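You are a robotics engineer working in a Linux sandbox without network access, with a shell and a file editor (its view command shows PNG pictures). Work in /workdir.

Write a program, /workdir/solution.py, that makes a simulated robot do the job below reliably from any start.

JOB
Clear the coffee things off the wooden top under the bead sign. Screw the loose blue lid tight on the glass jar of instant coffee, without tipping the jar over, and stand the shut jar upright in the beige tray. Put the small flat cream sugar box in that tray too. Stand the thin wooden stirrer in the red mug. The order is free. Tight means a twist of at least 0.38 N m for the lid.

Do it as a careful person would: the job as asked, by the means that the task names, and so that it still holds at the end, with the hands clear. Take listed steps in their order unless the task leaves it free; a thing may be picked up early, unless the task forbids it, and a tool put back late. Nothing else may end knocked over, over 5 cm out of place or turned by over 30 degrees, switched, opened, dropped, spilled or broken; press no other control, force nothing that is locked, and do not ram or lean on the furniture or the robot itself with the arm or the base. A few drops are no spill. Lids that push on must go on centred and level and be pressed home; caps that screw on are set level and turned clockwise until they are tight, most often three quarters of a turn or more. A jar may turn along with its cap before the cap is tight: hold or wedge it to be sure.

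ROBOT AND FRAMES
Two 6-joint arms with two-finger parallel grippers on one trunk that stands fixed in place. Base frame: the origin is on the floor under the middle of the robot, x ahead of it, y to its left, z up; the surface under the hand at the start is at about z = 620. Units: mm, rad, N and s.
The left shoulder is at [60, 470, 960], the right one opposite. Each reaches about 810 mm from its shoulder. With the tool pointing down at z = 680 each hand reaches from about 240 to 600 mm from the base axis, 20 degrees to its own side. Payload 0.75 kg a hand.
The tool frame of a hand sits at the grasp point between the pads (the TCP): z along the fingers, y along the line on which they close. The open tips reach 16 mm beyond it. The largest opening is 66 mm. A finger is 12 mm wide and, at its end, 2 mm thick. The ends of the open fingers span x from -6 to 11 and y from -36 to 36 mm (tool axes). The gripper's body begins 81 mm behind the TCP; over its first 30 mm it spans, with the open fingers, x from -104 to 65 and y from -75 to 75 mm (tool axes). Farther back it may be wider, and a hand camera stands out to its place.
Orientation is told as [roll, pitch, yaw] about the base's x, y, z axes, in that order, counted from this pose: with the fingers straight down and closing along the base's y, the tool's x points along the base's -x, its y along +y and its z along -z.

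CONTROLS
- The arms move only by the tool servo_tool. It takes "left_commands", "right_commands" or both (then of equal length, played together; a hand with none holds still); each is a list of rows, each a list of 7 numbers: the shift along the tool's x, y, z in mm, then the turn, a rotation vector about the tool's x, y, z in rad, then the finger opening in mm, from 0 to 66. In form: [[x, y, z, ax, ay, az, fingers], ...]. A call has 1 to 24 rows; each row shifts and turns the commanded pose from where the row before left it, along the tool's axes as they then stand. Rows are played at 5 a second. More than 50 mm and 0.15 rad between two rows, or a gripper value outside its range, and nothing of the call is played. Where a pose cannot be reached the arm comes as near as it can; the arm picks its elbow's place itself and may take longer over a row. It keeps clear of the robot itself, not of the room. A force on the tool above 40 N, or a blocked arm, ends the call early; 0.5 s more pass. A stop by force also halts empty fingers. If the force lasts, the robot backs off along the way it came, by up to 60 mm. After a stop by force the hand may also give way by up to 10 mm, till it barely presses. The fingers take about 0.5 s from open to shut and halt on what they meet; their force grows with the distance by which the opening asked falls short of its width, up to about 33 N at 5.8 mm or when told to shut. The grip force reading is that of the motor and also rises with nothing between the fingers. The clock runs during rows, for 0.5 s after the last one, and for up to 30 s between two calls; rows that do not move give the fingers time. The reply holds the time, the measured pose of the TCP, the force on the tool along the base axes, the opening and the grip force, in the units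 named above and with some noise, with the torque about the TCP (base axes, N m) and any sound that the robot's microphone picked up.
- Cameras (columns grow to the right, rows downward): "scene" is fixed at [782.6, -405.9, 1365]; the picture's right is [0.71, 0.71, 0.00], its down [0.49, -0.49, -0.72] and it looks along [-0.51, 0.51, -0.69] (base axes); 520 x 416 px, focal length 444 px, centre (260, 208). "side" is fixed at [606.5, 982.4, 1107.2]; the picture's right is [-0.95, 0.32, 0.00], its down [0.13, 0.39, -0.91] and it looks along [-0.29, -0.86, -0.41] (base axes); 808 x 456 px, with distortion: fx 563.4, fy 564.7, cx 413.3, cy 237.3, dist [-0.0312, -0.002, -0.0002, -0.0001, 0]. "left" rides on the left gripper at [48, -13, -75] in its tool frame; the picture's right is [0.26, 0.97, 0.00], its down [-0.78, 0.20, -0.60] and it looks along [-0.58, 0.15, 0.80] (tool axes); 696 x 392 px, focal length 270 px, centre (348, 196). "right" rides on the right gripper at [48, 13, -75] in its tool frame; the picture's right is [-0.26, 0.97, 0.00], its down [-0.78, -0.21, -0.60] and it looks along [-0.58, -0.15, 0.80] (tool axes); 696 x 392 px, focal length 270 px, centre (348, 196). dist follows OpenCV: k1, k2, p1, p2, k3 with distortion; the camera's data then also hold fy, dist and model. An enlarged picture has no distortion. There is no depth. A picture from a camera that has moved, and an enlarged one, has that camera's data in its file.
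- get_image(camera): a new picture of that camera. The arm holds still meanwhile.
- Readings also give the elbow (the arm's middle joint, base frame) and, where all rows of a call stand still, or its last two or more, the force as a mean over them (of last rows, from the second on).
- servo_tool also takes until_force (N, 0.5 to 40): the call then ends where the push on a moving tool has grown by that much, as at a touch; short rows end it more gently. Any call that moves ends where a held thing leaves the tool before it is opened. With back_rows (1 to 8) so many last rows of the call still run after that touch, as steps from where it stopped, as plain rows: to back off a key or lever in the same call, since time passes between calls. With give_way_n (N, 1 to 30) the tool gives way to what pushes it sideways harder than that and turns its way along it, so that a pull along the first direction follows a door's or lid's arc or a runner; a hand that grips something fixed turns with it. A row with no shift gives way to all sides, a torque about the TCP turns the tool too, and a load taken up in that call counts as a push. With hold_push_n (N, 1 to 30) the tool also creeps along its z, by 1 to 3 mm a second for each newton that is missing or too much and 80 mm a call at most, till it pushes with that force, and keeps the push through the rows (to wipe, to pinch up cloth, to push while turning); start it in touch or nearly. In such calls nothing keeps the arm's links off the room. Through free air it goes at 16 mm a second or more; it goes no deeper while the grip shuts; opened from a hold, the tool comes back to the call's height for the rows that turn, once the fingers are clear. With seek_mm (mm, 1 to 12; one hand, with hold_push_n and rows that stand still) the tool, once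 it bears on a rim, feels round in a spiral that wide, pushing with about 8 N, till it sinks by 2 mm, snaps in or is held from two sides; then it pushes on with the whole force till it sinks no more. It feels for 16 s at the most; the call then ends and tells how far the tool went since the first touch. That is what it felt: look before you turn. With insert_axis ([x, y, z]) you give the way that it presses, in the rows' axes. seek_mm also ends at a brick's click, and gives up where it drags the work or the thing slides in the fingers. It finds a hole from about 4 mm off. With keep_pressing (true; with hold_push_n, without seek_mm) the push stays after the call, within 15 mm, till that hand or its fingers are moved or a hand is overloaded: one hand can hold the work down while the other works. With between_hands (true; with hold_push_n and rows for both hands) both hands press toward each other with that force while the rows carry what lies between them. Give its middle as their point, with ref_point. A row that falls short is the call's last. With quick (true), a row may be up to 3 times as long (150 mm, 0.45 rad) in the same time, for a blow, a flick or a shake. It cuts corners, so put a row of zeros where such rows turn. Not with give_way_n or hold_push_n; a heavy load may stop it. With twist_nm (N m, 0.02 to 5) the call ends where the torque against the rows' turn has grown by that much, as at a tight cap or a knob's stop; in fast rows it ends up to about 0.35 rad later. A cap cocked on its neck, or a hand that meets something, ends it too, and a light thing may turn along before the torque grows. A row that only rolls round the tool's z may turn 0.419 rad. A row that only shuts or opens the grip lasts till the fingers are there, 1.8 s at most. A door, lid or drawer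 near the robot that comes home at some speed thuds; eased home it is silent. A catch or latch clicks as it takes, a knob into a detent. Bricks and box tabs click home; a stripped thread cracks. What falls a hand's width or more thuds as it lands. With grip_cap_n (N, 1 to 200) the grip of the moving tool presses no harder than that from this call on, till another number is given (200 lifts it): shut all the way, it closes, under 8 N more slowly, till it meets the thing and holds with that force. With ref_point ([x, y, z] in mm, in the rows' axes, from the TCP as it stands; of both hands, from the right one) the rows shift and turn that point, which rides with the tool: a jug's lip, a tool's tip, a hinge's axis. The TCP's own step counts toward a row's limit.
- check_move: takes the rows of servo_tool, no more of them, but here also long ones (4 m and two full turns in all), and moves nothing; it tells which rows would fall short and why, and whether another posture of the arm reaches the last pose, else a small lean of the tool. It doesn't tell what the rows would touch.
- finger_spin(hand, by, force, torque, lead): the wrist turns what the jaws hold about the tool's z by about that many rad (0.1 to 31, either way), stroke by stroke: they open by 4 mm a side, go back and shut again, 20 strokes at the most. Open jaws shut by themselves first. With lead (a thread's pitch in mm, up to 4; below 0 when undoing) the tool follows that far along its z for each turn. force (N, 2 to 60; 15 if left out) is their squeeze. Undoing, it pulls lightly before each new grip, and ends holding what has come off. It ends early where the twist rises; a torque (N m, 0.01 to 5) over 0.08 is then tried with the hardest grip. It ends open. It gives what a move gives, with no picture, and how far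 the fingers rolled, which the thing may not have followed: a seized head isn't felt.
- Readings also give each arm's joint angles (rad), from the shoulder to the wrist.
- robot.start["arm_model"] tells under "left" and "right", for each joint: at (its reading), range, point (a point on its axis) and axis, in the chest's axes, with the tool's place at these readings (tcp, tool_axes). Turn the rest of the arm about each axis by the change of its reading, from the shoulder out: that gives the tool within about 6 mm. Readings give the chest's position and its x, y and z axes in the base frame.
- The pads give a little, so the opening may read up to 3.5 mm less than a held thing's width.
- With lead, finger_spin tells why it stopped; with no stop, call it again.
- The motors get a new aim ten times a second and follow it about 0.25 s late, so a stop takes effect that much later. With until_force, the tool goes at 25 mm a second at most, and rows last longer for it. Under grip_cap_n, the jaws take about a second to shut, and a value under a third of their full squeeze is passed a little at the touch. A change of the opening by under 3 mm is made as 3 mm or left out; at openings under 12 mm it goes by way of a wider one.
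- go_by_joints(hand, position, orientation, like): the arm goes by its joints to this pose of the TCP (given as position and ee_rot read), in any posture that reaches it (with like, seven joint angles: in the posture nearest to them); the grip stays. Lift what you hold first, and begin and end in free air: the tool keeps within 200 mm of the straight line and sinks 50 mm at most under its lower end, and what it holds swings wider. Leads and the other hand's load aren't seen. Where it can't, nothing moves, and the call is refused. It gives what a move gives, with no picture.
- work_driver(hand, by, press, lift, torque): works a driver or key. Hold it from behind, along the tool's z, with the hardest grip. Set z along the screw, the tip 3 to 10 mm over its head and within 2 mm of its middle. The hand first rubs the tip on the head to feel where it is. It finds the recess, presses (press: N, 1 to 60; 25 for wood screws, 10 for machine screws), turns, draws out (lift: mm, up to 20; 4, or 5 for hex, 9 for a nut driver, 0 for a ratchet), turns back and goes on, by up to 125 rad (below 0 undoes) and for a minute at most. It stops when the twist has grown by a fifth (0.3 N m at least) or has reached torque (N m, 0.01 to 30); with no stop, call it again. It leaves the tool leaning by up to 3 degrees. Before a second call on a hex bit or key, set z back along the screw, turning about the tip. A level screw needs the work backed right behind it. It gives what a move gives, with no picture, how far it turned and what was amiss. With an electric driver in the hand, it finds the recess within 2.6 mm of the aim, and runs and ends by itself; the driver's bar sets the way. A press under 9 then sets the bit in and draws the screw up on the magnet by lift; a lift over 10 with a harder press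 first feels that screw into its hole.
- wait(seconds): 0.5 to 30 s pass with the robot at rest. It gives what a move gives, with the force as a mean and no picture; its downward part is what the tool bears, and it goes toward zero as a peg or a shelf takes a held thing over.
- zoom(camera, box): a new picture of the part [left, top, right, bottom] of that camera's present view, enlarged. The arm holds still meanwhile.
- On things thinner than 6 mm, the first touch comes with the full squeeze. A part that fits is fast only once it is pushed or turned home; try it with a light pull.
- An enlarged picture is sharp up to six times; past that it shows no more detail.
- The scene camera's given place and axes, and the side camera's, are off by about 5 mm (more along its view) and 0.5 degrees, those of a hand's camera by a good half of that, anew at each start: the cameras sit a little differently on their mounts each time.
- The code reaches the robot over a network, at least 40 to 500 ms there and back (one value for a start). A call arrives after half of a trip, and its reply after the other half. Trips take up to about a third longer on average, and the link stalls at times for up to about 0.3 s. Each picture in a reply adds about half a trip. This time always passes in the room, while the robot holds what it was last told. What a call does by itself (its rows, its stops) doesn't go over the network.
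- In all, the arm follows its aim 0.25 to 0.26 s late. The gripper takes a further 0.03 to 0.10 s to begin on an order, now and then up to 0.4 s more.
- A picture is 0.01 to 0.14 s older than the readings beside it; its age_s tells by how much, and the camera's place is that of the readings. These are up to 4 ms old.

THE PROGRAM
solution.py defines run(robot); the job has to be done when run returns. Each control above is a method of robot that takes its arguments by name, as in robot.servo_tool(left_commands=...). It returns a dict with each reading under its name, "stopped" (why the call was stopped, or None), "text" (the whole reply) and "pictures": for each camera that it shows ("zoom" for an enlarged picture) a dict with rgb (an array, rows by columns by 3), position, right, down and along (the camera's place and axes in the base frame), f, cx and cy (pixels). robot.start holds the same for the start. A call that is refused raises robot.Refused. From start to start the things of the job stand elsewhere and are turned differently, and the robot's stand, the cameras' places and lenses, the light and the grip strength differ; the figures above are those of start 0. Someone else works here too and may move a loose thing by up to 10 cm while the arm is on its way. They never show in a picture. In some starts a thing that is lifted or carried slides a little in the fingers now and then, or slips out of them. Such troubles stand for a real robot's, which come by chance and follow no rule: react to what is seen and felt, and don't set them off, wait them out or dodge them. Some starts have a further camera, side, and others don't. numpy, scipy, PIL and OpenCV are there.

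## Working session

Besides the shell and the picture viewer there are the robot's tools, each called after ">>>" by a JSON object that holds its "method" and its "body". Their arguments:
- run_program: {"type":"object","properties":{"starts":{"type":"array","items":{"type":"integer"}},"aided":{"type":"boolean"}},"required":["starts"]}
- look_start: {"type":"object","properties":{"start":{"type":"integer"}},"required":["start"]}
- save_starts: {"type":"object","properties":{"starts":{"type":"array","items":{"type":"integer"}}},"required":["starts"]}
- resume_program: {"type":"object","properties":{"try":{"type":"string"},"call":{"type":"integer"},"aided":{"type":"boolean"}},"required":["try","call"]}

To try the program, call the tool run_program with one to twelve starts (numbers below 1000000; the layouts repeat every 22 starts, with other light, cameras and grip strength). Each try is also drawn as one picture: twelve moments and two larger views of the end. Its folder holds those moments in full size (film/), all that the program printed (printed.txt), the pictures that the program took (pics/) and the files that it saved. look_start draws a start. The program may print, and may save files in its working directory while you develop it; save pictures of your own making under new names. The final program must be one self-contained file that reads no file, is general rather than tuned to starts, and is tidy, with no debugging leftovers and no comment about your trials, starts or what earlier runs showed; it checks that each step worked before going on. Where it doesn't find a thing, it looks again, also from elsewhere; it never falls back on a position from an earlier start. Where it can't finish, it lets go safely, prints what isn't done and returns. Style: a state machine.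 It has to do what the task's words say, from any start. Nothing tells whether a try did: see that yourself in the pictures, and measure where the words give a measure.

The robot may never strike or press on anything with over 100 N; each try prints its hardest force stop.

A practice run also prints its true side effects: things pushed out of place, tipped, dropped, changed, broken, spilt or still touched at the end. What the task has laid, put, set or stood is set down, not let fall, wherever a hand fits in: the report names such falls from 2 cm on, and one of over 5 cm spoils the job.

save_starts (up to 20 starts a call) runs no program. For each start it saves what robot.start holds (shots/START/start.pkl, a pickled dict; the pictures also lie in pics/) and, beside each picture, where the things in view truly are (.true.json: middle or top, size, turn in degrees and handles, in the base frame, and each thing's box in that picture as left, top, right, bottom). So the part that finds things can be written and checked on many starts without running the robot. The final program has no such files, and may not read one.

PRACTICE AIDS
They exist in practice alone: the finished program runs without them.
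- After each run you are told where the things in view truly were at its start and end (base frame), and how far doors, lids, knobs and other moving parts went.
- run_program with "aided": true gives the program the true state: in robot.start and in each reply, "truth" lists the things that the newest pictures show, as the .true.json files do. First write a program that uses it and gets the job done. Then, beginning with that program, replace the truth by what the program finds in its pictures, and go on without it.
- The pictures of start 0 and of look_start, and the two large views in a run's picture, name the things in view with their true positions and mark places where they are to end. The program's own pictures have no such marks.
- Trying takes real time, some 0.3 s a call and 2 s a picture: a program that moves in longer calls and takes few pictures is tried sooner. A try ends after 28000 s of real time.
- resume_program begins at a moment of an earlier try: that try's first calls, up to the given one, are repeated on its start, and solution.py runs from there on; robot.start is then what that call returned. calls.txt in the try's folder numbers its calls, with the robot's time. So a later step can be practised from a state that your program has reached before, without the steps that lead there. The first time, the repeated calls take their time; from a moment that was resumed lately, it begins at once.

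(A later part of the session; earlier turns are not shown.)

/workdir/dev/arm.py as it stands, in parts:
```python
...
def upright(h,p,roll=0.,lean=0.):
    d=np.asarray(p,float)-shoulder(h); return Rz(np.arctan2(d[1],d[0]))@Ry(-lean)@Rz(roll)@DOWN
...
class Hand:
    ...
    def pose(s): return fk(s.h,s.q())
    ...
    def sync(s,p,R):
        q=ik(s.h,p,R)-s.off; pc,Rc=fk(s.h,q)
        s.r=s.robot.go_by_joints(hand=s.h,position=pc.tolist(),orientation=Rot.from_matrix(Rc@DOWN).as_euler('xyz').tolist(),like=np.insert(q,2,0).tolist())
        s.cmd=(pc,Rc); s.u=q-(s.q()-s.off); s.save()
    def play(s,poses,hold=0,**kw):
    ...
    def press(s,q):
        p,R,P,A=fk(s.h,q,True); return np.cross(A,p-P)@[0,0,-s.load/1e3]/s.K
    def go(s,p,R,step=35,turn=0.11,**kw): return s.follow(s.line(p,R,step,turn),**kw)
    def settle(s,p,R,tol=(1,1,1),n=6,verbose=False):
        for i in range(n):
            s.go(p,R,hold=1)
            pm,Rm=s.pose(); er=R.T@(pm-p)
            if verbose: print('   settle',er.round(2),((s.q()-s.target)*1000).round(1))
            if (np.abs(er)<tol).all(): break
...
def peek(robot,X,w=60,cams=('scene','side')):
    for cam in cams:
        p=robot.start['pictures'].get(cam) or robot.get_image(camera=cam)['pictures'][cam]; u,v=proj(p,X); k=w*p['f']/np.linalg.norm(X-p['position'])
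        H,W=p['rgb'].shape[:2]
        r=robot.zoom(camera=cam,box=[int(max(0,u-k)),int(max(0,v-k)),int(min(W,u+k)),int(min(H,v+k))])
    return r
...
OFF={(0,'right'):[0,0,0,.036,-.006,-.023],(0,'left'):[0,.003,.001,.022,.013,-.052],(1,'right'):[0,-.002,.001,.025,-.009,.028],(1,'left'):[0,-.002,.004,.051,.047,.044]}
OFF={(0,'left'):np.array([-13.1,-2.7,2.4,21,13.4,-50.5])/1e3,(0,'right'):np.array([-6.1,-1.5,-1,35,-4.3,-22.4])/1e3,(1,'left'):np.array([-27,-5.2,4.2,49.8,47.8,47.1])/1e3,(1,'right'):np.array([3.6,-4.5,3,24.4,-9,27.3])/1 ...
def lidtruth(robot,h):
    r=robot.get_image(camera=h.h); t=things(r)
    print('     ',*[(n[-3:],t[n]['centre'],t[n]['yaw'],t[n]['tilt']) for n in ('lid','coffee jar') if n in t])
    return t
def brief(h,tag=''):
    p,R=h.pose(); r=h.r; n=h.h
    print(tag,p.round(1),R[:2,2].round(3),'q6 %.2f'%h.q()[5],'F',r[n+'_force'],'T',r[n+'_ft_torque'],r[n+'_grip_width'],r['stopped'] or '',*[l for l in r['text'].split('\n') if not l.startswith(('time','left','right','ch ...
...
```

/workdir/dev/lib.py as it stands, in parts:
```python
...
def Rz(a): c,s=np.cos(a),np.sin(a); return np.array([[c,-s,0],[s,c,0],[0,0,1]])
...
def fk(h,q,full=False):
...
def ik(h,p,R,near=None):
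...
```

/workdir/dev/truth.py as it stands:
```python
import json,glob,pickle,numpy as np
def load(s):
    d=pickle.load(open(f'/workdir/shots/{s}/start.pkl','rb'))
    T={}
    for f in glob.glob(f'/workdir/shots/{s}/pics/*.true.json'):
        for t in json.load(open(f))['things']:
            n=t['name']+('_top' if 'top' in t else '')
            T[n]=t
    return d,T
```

>>> {"method": "resume_program", "body": {"try": "035_start0", "call": 50, "aided": true}}

```text
start 0: the program ran to its end; ended at 128 s after 20 calls; force stops 0; side effects: coffee jar/cap is still touched; picture: runs/037_start0/film.png
truly, at the start (base frame, mm): coffee jar middle [256.0, 176.0, 701.0], turned 21.0 degrees; wooden stirrer middle [470.0, -134.0, 622.0], turned -174.0 degrees; staff mug0 top [362.0, -33.0, 626.0], turned -2.0 degrees; finished work tray top [361.0, 405.0, 622.0], turned -40.0 degrees; sugar box middle [619.0, 189.0, 626.0], turned -34.0 degrees; mug middle [381.0, -34.0, 668.0], turned -2.0 degrees; lid middle [310.0, 60.0, 633.0], turned -90.0 degrees; finished work tray middle [361.0, 405.0, 640.0], turned -40.0 degrees
truly, at the end (base frame, mm): coffee jar middle [364.0, 196.0, 701.0], turned -171.0 degrees; wooden stirrer middle [470.0, -134.0, 622.0], turned -174.0 degrees; staff mug0 top [362.0, -33.0, 626.0], turned -2.0 degrees; finished work tray top [361.0, 405.0, 622.0], turned -40.0 degrees; sugar box middle [619.0, 189.0, 626.0], turned -34.0 degrees; lid middle [364.0, 196.0, 774.0], turned -45.0 degrees; mug middle [381.0, -34.0, 668.0], turned -2.0 degrees; finished work tray middle [361.0, 405.0, 640.0], turned -40.0 degrees; button middle [787.0, 233.0, 707.0], turned 153.0 degrees; round bead middle [787.0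, 233.0, 860.0], turned -71.0 degrees; letter E bead middle [787.0, 128.0, 713.0], turned -98.0 degrees; button middle [787.0, 267.0, 707.0], turned 29.0 degrees; letter R bead middle [787.0, 128.0, 859.0], turned -98.0 degrees; round bead middle [787.0, 267.0, 860.0], turned 165.0 degrees; letter R bead middle [787.0, 94.0, 859.0], turned -62.0 degrees; letter A bead middle [787.0, 128.0, 640.0], turned -98.0 degrees
[-0.004 -0.004  0.003  0.002  0.001  0.003]
s 32.5 lat -1.0 z 719.8 [347.7 150.1 724.1] [0.408 0.873] q6 -0.01 F [2.8, 5.5, -1.7] T [0.35, -0.19, 0.1] 66.1 
0.4 [364.2 194.4 782.5] da 0.156 e6 0.036 [0.8, -3.2, 28.4] [-0.22, -0.15, 0.47] [1.5, 1.8, 0.8]       ('lid', [366.0, 194.0, 774.0], -10.0, 0) ('jar', [366.0, 194.0, 701.0], -138.0, 0)
s 30.5 lat -2.9 z 722.3 [350.4 151.  726.4] [0.404 0.878] q6 0.01 F [1.4, 5.3, -1.0] T [0.34, -0.13, -0.05] 66.1 
0.5 [363.3 195.3 781.7] da 0.169 e6 0.023 [-3.1, 0.7, 27.6] [-0.43, -0.27, 0.41] [-0.4, 1.8, 0.2]       ('lid', [365.0, 195.0, 774.0], -19.0, 0) ('jar', [365.0, 195.0, 701.0], -144.0, 0)
s 37.7 lat -5.2 z 703.9 [349.4 143.9 709. ] [0.405 0.857] q6 -0.00 F [1.3, 2.3, 2.4] T [0.39, -0.21, 0.06] 66.1 
0.5 [363.2 196.  781. ] da 0.163 e6 0.029 [-4.0, -0.5, 26.9] [-0.25, -0.29, 0.41] [0.3, 0.1, 3.6]       ('lid', [365.0, 195.0, 774.0], -28.0, 0) ('jar', [365.0, 195.0, 701.0], -153.0, 0)
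s 38.6 lat -3.4 z 701.4 [347.4 143.8 706.5] [0.402 0.857] q6 -0.00 F [1.7, 1.7, 1.7] T [0.36, -0.16, 0.06] 66.1 
0.6 [363.  196.3 780.4] da 0.164 e6 0.028 [1.9, -3.8, 31.3] [0.27, 0.25, 0.5] [1.3, -0.1, 2.9]       ('lid', [365.0, 196.0, 774.0], -36.0, 0) ('jar', [365.0, 196.0, 701.0], -162.0, 0)
s 37.6 lat -2.0 z 702.9 [346.6 145.3 708. ] [0.401 0.861] q6 0.00 F [-4.4, -10.3, 7.3] T [0.36, -0.17, 0.04] 66.1 
0.6 [362.7 196.9 779.6] da 0.164 e6 0.028 [0.5, -2.9, 31.7] [0.24, 0.27, 0.44] [-2.9, -7.7, 5.9]       ('lid', [364.0, 196.0, 774.0], -45.0, 0) ('jar', [364.0, 196.0, 701.0], -171.0, 0)
```

```bash
cd /workdir; python3 - <<'EOF'
import pickle
for l in pickle.load(open('runs/036_start0/left.pkl','rb'))[-13:]:
    r=l[5]; print(r['time_s'],r['right_position'],r['right_force'],r['right_joint angles'],bool(r['stopped']))
EOF
```

```text
80.7 [345.8, 172.5, 746.4] [4.7, 11.5, 3.5] [1.147, 1.213, 0.0, 1.168, -0.038, -0.581, 0.026] False
82.5 [345.4, 171.9, 745.4] [-0.4, 3.8, 6.4] [1.147, 1.213, 0.0, 1.169, -0.04, -0.579, 0.026] False
83.9 [345.3, 171.9, 745.2] [-0.7, -0.3, -0.6] [1.147, 1.213, 0.0, 1.171, -0.04, -0.578, 0.026] True
85.8 [345.2, 171.9, 745.2] [0.7, 1.1, -1.4] [1.147, 1.213, 0.0, 1.171, -0.04, -0.578, 0.026] False
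89.8 [344.8, 172.0, 745.2] [0.3, -0.2, 0.2] [1.147, 1.211, 0.0, 1.171, -0.04, -0.576, 0.026] True
91.7 [344.8, 171.9, 745.2] [0.5, -1.2, -1.6] [1.147, 1.211, 0.0, 1.171, -0.04, -0.576, 0.026] False
97.1 [344.1, 172.1, 745.3] [0.0, 0.3, 0.1] [1.148, 1.211, 0.0, 1.173, -0.038, -0.576, 0.026] True
99.0 [344.2, 172.0, 745.3] [1.0, 1.0, -0.7] [1.148, 1.211, 0.0, 1.173, -0.037, -0.574, 0.024] False
105.3 [343.8, 172.1, 745.3] [1.0, -0.4, -0.4] [1.148, 1.211, 0.0, 1.173, -0.037, -0.574, 0.024] False
107.2 [343.8, 172.1, 745.4] [-0.2, -1.1, -0.5] [1.148, 1.21, 0.0, 1.173, -0.037, -0.574, 0.024] False
111.9 [343.7, 172.1, 745.4] [-1.2, -0.5, 0.7] [1.15, 1.21, 0.0, 1.173, -0.035, -0.574, 0.024] False
113.8 [343.8, 172.1, 745.3] [-0.1, -0.1, 0.0] [1.148, 1.21, 0.0, 1.173, -0.035, -0.574, 0.024] False
119.3 [343.9, 172.0, 745.3] [-0.3, 0.6, 0.2] [1.148, 1.21, 0.0, 1.173, -0.035, -0.572, 0.024] False
```

```bash
cd /workdir
cat > solution.py <<'EOF'
import sys; sys.path.insert(0,'/workdir/dev')
from arm import *
Hand.src='035_start0'
def run(robot):
    h=Hand(robot,'left',OFF[0,'left']); g=Hand(robot,'right',OFF[0,'right'])
    c=np.array([358,108,0.]); R=upright(h.h,c,roll=2.7); a=1.35
    h.load=-5; h.go(h.pose()[0]+[0,0,12],h.pose()[1],step=4); h.go(c+[0,0,795],R@Rz(a),step=15); h.load=0; h.go(c+[0,0,783.5],R@Rz(a),step=3,learn=False)
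    u=h.u.copy(); u[5]=0
    def cmd(a,l,z): q=ik(h.h,c+[0,0,z],R@Rz(a)); h.load=l; return fk(h.h,q-h.off+u+h.press(q))
    h.play([cmd(a,l,783) for l in (6,12)],hold=1)
    t=lidtruth(robot,h)
    jar=np.array(t['coffee jar']['centre'])*[1,1,0]; Rg=upright('right',jar,lean=1.35); ax=Rg[:,2]*[1,1,0]; ax/=np.linalg.norm(ax)
    def at(s,z): return jar+[0,0,z]-ax*s-Rg[:,2]*16,Rg
    def tip(): p,R=g.pose(); x=p+16*R[:,2]-jar; return 's %.1f lat %.1f z %.1f q2 %.3f'%(-x@ax,np.cross(ax,x)[2],x[2],g.q()[1])
    g.sync(jar+[0,0,900]-ax*200,upright('right',jar,lean=.3))
    g.go(*at(90,830)); g.go(*at(50,756))
    g.settle(*at(30,756),tol=(1,1,2)); brief(g,tip())
    g.go(*at(2,755),step=5,learn=False); brief(g,tip()); lidtruth(robot,h)
    g.go(*at(2,749),step=2,learn=False); brief(g,tip()); ug=g.u.copy()
    def gcmd(l,f):
        q=ik(g.h,*at(2,749),g.q()); p,_,P,A=fk(g.h,q,True)
        return fk(g.h,q-g.off+ug+np.cross(A,p+16*Rg[:,2]-P)@((np.array([0,0,-l])+f*ax)/1e3)/g.K)
    for tw,l,f in ((.4,12,3),(.5,12,3),(.5,18,5),(.6,18,5),(.7,18,5)):
        z=h.pose()[0][2]; a=2.7-h.q()[5]
        h.play([cmd(a,l_,z) for l_ in (0,10,20)],hold=1)
        g.play([gcmd(l*k,f*k) for k in (0,.3,.6,1)],hold=2); brief(g,tip())
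        h.play([cmd(a+da,20,z) for da in np.arange(1,17)*.012],twist_nm=tw)
        print(tw,h.pose()[0].round(1),'da %.3f'%(2.7-h.q()[5]-a),'e6 %.3f'%(h.q()-h.off-ik(h.h,*h.cmd))[5],h.r['left_force'],h.r['left_ft_torque'],h.r['right_force'],(h.r['stopped'] or '')[:20],end=''); t=lidtruth(robot,h)
        g.r=h.r
        if h.r['stopped']: g.cmd=pose(g.r,g.h)
    peek(robot,c+[0,-20,760.],w=60)
EOF
```

```text
(no output)
```

>>> {"method": "resume_program", "body": {"try": "035_start0", "call": 34, "aided": true}}

```text
start 0: the program ran to its end; ended at 126 s after 38 calls; force stops 1, the hardest at 40 N; side effects: coffee jar is still touched; coffee jar/cap is still touched; picture: runs/038_start0/film.png
truly, at the start (base frame, mm): coffee jar middle [256.0, 176.0, 701.0], turned 21.0 degrees; wooden stirrer middle [470.0, -134.0, 622.0], turned -174.0 degrees; staff mug0 top [362.0, -33.0, 626.0], turned -2.0 degrees; finished work tray top [361.0, 405.0, 622.0], turned -40.0 degrees; sugar box middle [619.0, 189.0, 626.0], turned -34.0 degrees; mug middle [381.0, -34.0, 668.0], turned -2.0 degrees; lid middle [310.0, 60.0, 633.0], turned -90.0 degrees; finished work tray middle [361.0, 405.0, 640.0], turned -40.0 degrees
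truly, at the end (base frame, mm): coffee jar middle [359.0, 113.0, 702.0], turned -149.0 degrees; wooden stirrer middle [470.0, -134.0, 622.0], turned -174.0 degrees; finished work tray top [361.0, 405.0, 622.0], turned -40.0 degrees; sugar box middle [619.0, 189.0, 626.0], turned -34.0 degrees; lid middle [360.0, 113.0, 774.0], turned -36.0 degrees; mug middle [381.0, -34.0, 668.0], turned -2.0 degrees; finished work tray middle [361.0, 405.0, 640.0], turned -40.0 degrees; letter L bead middle [787.0, 128.0, 786.0], turned -98.0 degrees; letter L bead middle [787.0, 94.0, 786.0], turned -62.0 degrees; letter E bead middle [787.0, 128.0, 713.0], turned -98.0 degrees; letter E bead middle [787.0, 94.0, 713.0], turned -62.0 degrees; letter M bead middle [787.0, 31.0, 786.0], turned -98.0 degrees; letter G bead middle [787.0, 31.0, 713.0], turned -98.0 degrees; star charm middle [785.0, 232.0, 780.0], turned -139.0 degrees; letter G bead middle [786.0, -3.0, 713.0], turned -62.0 degrees
truly, parts that move: capsule machine crank turns from 0 (shut) to 1110 (open) degrees: 0 at the start, 0 to 0 on the way, 0 at the end
2 q2 0.988 [336.9  67.6 758.8] [0.449 0.866] q6 -0.00 F [5.5, 11.0, -11.6] T [-0.41, 0.17, -0.03] 66.1 
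s 3.4 lat 1.9 z 753.7 q2 1.033 [346.7  92.9 757.3] [0.44 0.87] q6 0.00 F [-12.8, -26.8, 15.6] T [0.31, -0.1, 0.25] 66.1 
      ('lid', [358.0, 110.0, 774.0], -2.0, 0) ('jar', [357.0, 110.0, 702.0], -134.0, 0)
s 0.2 lat 0.6 z 754.4 q2 1.044 [349.3  95.2 757.7] [0.444 0.872] q6 0.01 F [-15.0, -29.4, 20.3] T [-0.32, 0.42, 0.34] 66.1 
s -0.8 lat 0.6 z 754.2 q2 1.038 [349.8  96.1 757.8] [0.441 0.87 ] q6 0.01 F [-9.9, -18.9, 25.3] T [0.82, -0.09, 0.37] 66.1 
0.4 [358.5 113.  782.9] da 0.158 e6 0.034 [-6.4, 8.7, 25.7] [-0.39, -0.45, 0.52] [-9.7, -14.4, 24.1]       ('lid', [360.0, 113.0, 774.0], -10.0, 1) ('jar', [359.0, 112.0, 702.0], -136.0, 1)
s -1.1 lat 1.5 z 753.9 q2 1.042 [349.1  96.7 757.4] [0.444 0.87 ] q6 0.02 F [0.0, -0.5, 1.0] T [-0.35, 0.26, 0.0] 66.1 stopped in row 6 (right hand): the force on the tool passed its limit at 40 N (the readings are from after the stop); the commanded pose is now the measured one stops so far: 1, the hardest at 40 N stopped in row 6 (right hand): the force on the tool passed its limit at 40 N (the readings are from after the stop); the commanded pose is now the measured one
0.5 [358.4 114.1 783.5] da 0.180 e6 0.012 [-0.1, 1.9, 3.7] [0.25, 0.05, 0.18] [-1.1, 1.0, -1.2]       ('lid', [360.0, 114.0, 774.0], -20.0, 1) ('jar', [359.0, 113.0, 702.0], -146.0, 1)
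s -1.9 lat 1.0 z 753.4 q2 1.031 [349.9  97.4 757.3] [0.44  0.865] q6 0.00 F [-8.1, -11.6, 23.1] T [0.78, -0.27, -0.12] 66.1  stops so far: 1, the hardest at 40 N
0.5 [359.4 113.3 783.2] da 0.088 e6 0.000 [4.9, -4.4, 2.6] [-0.03, 0.12, 0.0] [-0.4, 0.5, -0.6] stopped in row 12 (l      ('lid', [361.0, 113.0, 774.0], -24.0, 1) ('jar', [359.0, 112.0, 702.0], -148.0, 2)
s -1.7 lat 1.4 z 752.6 q2 1.035 [349.5  97.3 756.5] [0.44  0.865] q6 0.00 F [-9.7, -17.0, 23.9] T [0.71, -0.29, -0.04] 66.1  stops so far: 1, the hardest at 40 N
0.6 [358.1 113.1 782.5] da 0.139 e6 0.053 [3.0, -0.7, 19.5] [0.18, 0.06, 0.78] [-9.1, -13.5, 23.3]       ('lid', [359.0, 113.0, 774.0], -32.0, 1) ('jar', [358.0, 112.0, 702.0], -149.0, 1)
s -2.1 lat 1.8 z 752.4 q2 1.035 [349.3  97.8 756.3] [0.442 0.864] q6 0.00 F [-10.8, -16.2, 24.8] T [0.63, -0.37, -0.16] 66.1  stops so far: 1, the hardest at 40 N
0.7 [358.2 114.  782.6] da 0.077 e6 0.000 [4.1, -4.0, 2.8] [-0.18, 0.28, 0.02] [-0.4, -0.9, 0.3] stopped in row 13 (l      ('lid', [360.0, 113.0, 774.0], -36.0, 1) ('jar', [359.0, 113.0, 702.0], -149.0, 1)
```

```bash
cd /workdir; head -8 runs/038_start0/printed.txt | cut -c1-200
```

```text
      ('lid', [357.0, 109.0, 774.0], -2.0, 0) ('jar', [357.0, 109.0, 701.0], -134.0, 0)
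s 30.4 lat -1.1 z 755.2 q2 0.988 [336.9  67.6 758.8] [0.449 0.866] q6 -0.00 F [5.5, 11.0, -11.6] T [-0.41, 0.17, -0.03] 66.1 
s 3.4 lat 1.9 z 753.7 q2 1.033 [346.7  92.9 757.3] [0.44 0.87] q6 0.00 F [-12.8, -26.8, 15.6] T [0.31, -0.1, 0.25] 66.1 
      ('lid', [358.0, 110.0, 774.0], -2.0, 0) ('jar', [357.0, 110.0, 702.0], -134.0, 0)
s 0.2 lat 0.6 z 754.4 q2 1.044 [349.3  95.2 757.7] [0.444 0.872] q6 0.01 F [-15.0, -29.4, 20.3] T [-0.32, 0.42, 0.34] 66.1 
s -0.8 lat 0.6 z 754.2 q2 1.038 [349.8  96.1 757.8] [0.441 0.87 ] q6 0.01 F [-9.9, -18.9, 25.3] T [0.82, -0.09, 0.37] 66.1 
0.4 [358.5 113.  782.9] da 0.158 e6 0.034 [-6.4, 8.7, 25.7] [-0.39, -0.45, 0.52] [-9.7, -14.4, 24.1]       ('lid', [360.0, 113.0, 774.0], -10.0, 1) ('jar', [359.0, 112.0, 702.0], -136.0, 1)
s -1.1 lat 1.5 z 753.9 q2 1.042 [349.1  96.7 757.4] [0.444 0.87 ] q6 0.02 F [0.0, -0.5, 1.0] T [-0.35, 0.26, 0.0] 66.1 stopped in row 6 (right hand): the force on the tool passed its limit at 40 N (th
```

```bash
cd /workdir
df -h /workdir | tail -1; du -sh runs shots; python3 - <<'EOF'
import sys; sys.path.insert(0,'dev')
from truth import load
import numpy as np
for s in list(range(0,40,3)):
    d,T=load(s)
    print(s,d['chest position'],np.array(d['chest axes'])[0],d['left_position'],d['left_ee_rot'],d['right_position'],d['right_ee_rot'],d['left_grip_width'],list(d['pictures']),round(d['pictures']['left']['f'],1),d['pictures']['left']['rgb'].shape, T['lid']['foot_top_z'])
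print(d['pictures']['left'].keys()); print(d['text'][:1500])
EOF
```

```text
/dev/vda        252G  1.8G   80G   3% /
139M	runs
198M	shots
0 [0.0, 0.0, 959.9] [ 1.e+00 -2.e-04  0.e+00] [350.4, 387.1, 978.8] [0.0, 0.009, 0.0] [289.0, -0.8, 930.7] [-0.014, 0.005, 0.002] 66.1 ['scene', 'right', 'left', 'side'] 270.2 (392, 696, 3) [620.0, 646.0]
3 [-0.0, -0.0, 960.0] [1. 0. 0.] [376.2, 261.5, 966.6] [0.007, 0.01, 0.0] [392.8, -142.6, 959.7] [-0.01, 0.009, 0.001] 66.0 ['scene', 'right', 'left', 'side'] 270.2 (392, 696, 3) [620.0, 646.0]
6 [0.1, 0.1, 960.0] [ 1.e+00 -2.e-04  0.e+00] [385.5, 288.8, 945.8] [0.003, 0.011, 0.0] [347.0, -69.1, 992.6] [-0.012, 0.008, 0.0] 66.0 ['scene', 'right', 'left', 'side'] 270.2 (392, 696, 3) [620.0, 646.0]
9 [-0.0, -0.0, 960.1] [ 1.e+00 -2.e-04  0.e+00] [376.6, 181.1, 975.2] [0.009, 0.011, 0.0] [400.4, -118.0, 929.3] [-0.01, 0.01, 0.002] 66.0 ['scene', 'right', 'left', 'side'] 270.2 (392, 696, 3) [620.0, 646.0]
12 [0.2, 0.1, 960.0] [ 1.e+00 -2.e-04  0.e+00] [389.8, 297.7, 1010.3] [0.003, 0.007, 0.0] [287.9, -23.5, 887.8] [-0.012, 0.003, 0.0] 65.9 ['scene', 'right', 'left', 'side'] 270.2 (392, 696, 3) [620.0, 646.0]
15 [-0.1, 0.1, 960.1] [1. 0. 0.] [372.1, 414.7, 936.8] [0.004, 0.007, -0.004] [289.6, 4.6, 972.2] [-0.012, 0.007, 0.003] 66.1 ['scene', 'right', 'left', 'side'] 270.2 (392, 696, 3) [620.0, 646.0]
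18 [0.0, -0.0, 960.0] [ 1.e+00 -2.e-04  0.e+00] [425.9, 393.2, 923.0] [0.002, 0.009, -0.002] [287.9, -22.5, 887.8] [-0.012, 0.007, 0.002] 65.9 ['scene', 'right', 'left', 'side'] 270.2 (392, 696, 3) [620.0, 646.0]
21 [0.1, 0.0, 960.0] [ 1.e+00 -2.e-04  0.e+00] [384.3, 163.5, 924.3] [0.011, 0.008, -0.002] [385.5, -162.0, 963.3] [-0.009, 0.007, 0.0] 65.9 ['scene', 'right', 'left', 'side'] 270.2 (392, 696, 3) [620.0, 646.0]
24 [-0.0, -0.0, 960.0] [ 1.e+00 -2.e-04  0.e+00] [493.2, 300.3, 931.5] [0.007, 0.012, -0.002] [394.1, -137.1, 909.2] [-0.009, 0.011, 0.0] 66.0 ['scene', 'right', 'left', 'side'] 270.2 (392, 696, 3) [620.0, 646.0]
27 [0.0, 0.1, 960.0] [1. 0. 0.] [376.7, 181.5, 961.7] [0.008, 0.009, -0.002] [396.9, -129.9, 962.6] [-0.009, 0.009, 0.0] 66.0 ['scene', 'right', 'left', 'side'] 270.2 (392, 696, 3) [620.0, 646.0]
30 [-0.0, -0.1, 960.0] [ 1.e+00 -2.e-04  0.e+00] [474.6, 356.9, 911.9] [0.004, 0.01, -0.002] [349.1, -55.9, 973.8] [-0.012, 0.007, 0.0] 66.0 ['scene', 'right', 'left', 'side'] 270.2 (392, 696, 3) [620.0, 646.0]
33 [-0.2, -0.1, 960.1] [ 1.e+00 -2.e-04  0.e+00] [344.9, 78.5, 993.3] [0.012, 0.007, -0.002] [384.7, -228.5, 924.9] [-0.007, 0.009, 0.0] 65.9 ['scene', 'right', 'left', 'side'] 270.2 (392, 696, 3) [620.0, 646.0]
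36 [-0.1, -0.1, 959.9] [ 1.e+00 -2.e-04  0.e+00] [358.3, 296.6, 978.1] [0.005, 0.007, -0.002] [288.1, -25.7, 929.9] [-0.014, 0.007, 0.001] 66.1 ['scene', 'right', 'left', 'side'] 270.2 (392, 696, 3) [620.0, 646.0]
39 [0.1, 0.0, 960.0] [ 1.e+00 -2.e-04  0.e+00] [379.9, 174.1, 961.0] [0.009, 0.009, -0.001] [376.7, -182.0, 1008.3] [-0.007, 0.007, 0.002] 66.0 ['scene', 'right', 'left', 'side'] 270.2 (392, 696, 3) [620.0, 646.0]
dict_keys(['position', 'right', 'down', 'along', 'f', 'cx', 'cy', 'age_s', 'rgb'])
time_s: 0.0
left_position: [379.9, 174.1, 961.0]
left_ee_rot: [0.009, 0.009, -0.001]
left_force: [-0.8, 0.6, 0.3]
left_ft_torque: [-0.02, 0.03, 0.0]
left_grip_width: 66.0
left_grip_force: 0.0
left_joint angles: [0.747, 0.302, 0.0, 1.497, 0.0, 1.356, 0.744]
left_elbow: [166.9, 371.1, 1229.1]
right_position: [376.7, -182.0, 1008.3]
right_ee_rot: [-0.007, 0.007, 0.002]
right_force: [-0.1, 0.7, -0.2]
right_ft_torque: [-0.02, 0.03, 0.03]
right_grip_width: 66.0
right_grip_force: 0.0
right_joint angles: [0.738, 0.25, 0.0, 1.415, 0.0, 1.489, 0.737]
right_elbow: [157.0, -381.0, 1235.8]
chest position: [0.1, 0.0, 960.0]
chest axes: [[1.0, -0.0002, 0.0], [0.0002, 1.0, 0.0], [0.0, 0.0, 1.0]]
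```

```bash
cd /workdir; python3 - <<'EOF'
import pickle, numpy as np, cv2, sys
sys.path.insert(0,'dev')
from truth import load
print({(c,tuple(sorted(set(p)-{'position','right','down','along','f','cx','cy','age_s','rgb'})),round(p['f'])) for s in range(40) for c,p in load(s)[0]['pictures'].items() if c in('left','right')})
D=pickle.load(open('runs/009_start17/log.pkl','rb'))
ims=[cv2.resize(l['pic']['rgb'][:,:,::-1],(400,225),interpolation=cv2.INTER_AREA) for l in D['log']]
cv2.imwrite('dev/t.png',np.vstack([np.hstack(ims[i:i+4]) for i in range(0,16,4)]))
EOF
```

```text
{('right', (), 270), ('left', (), 270)}
```

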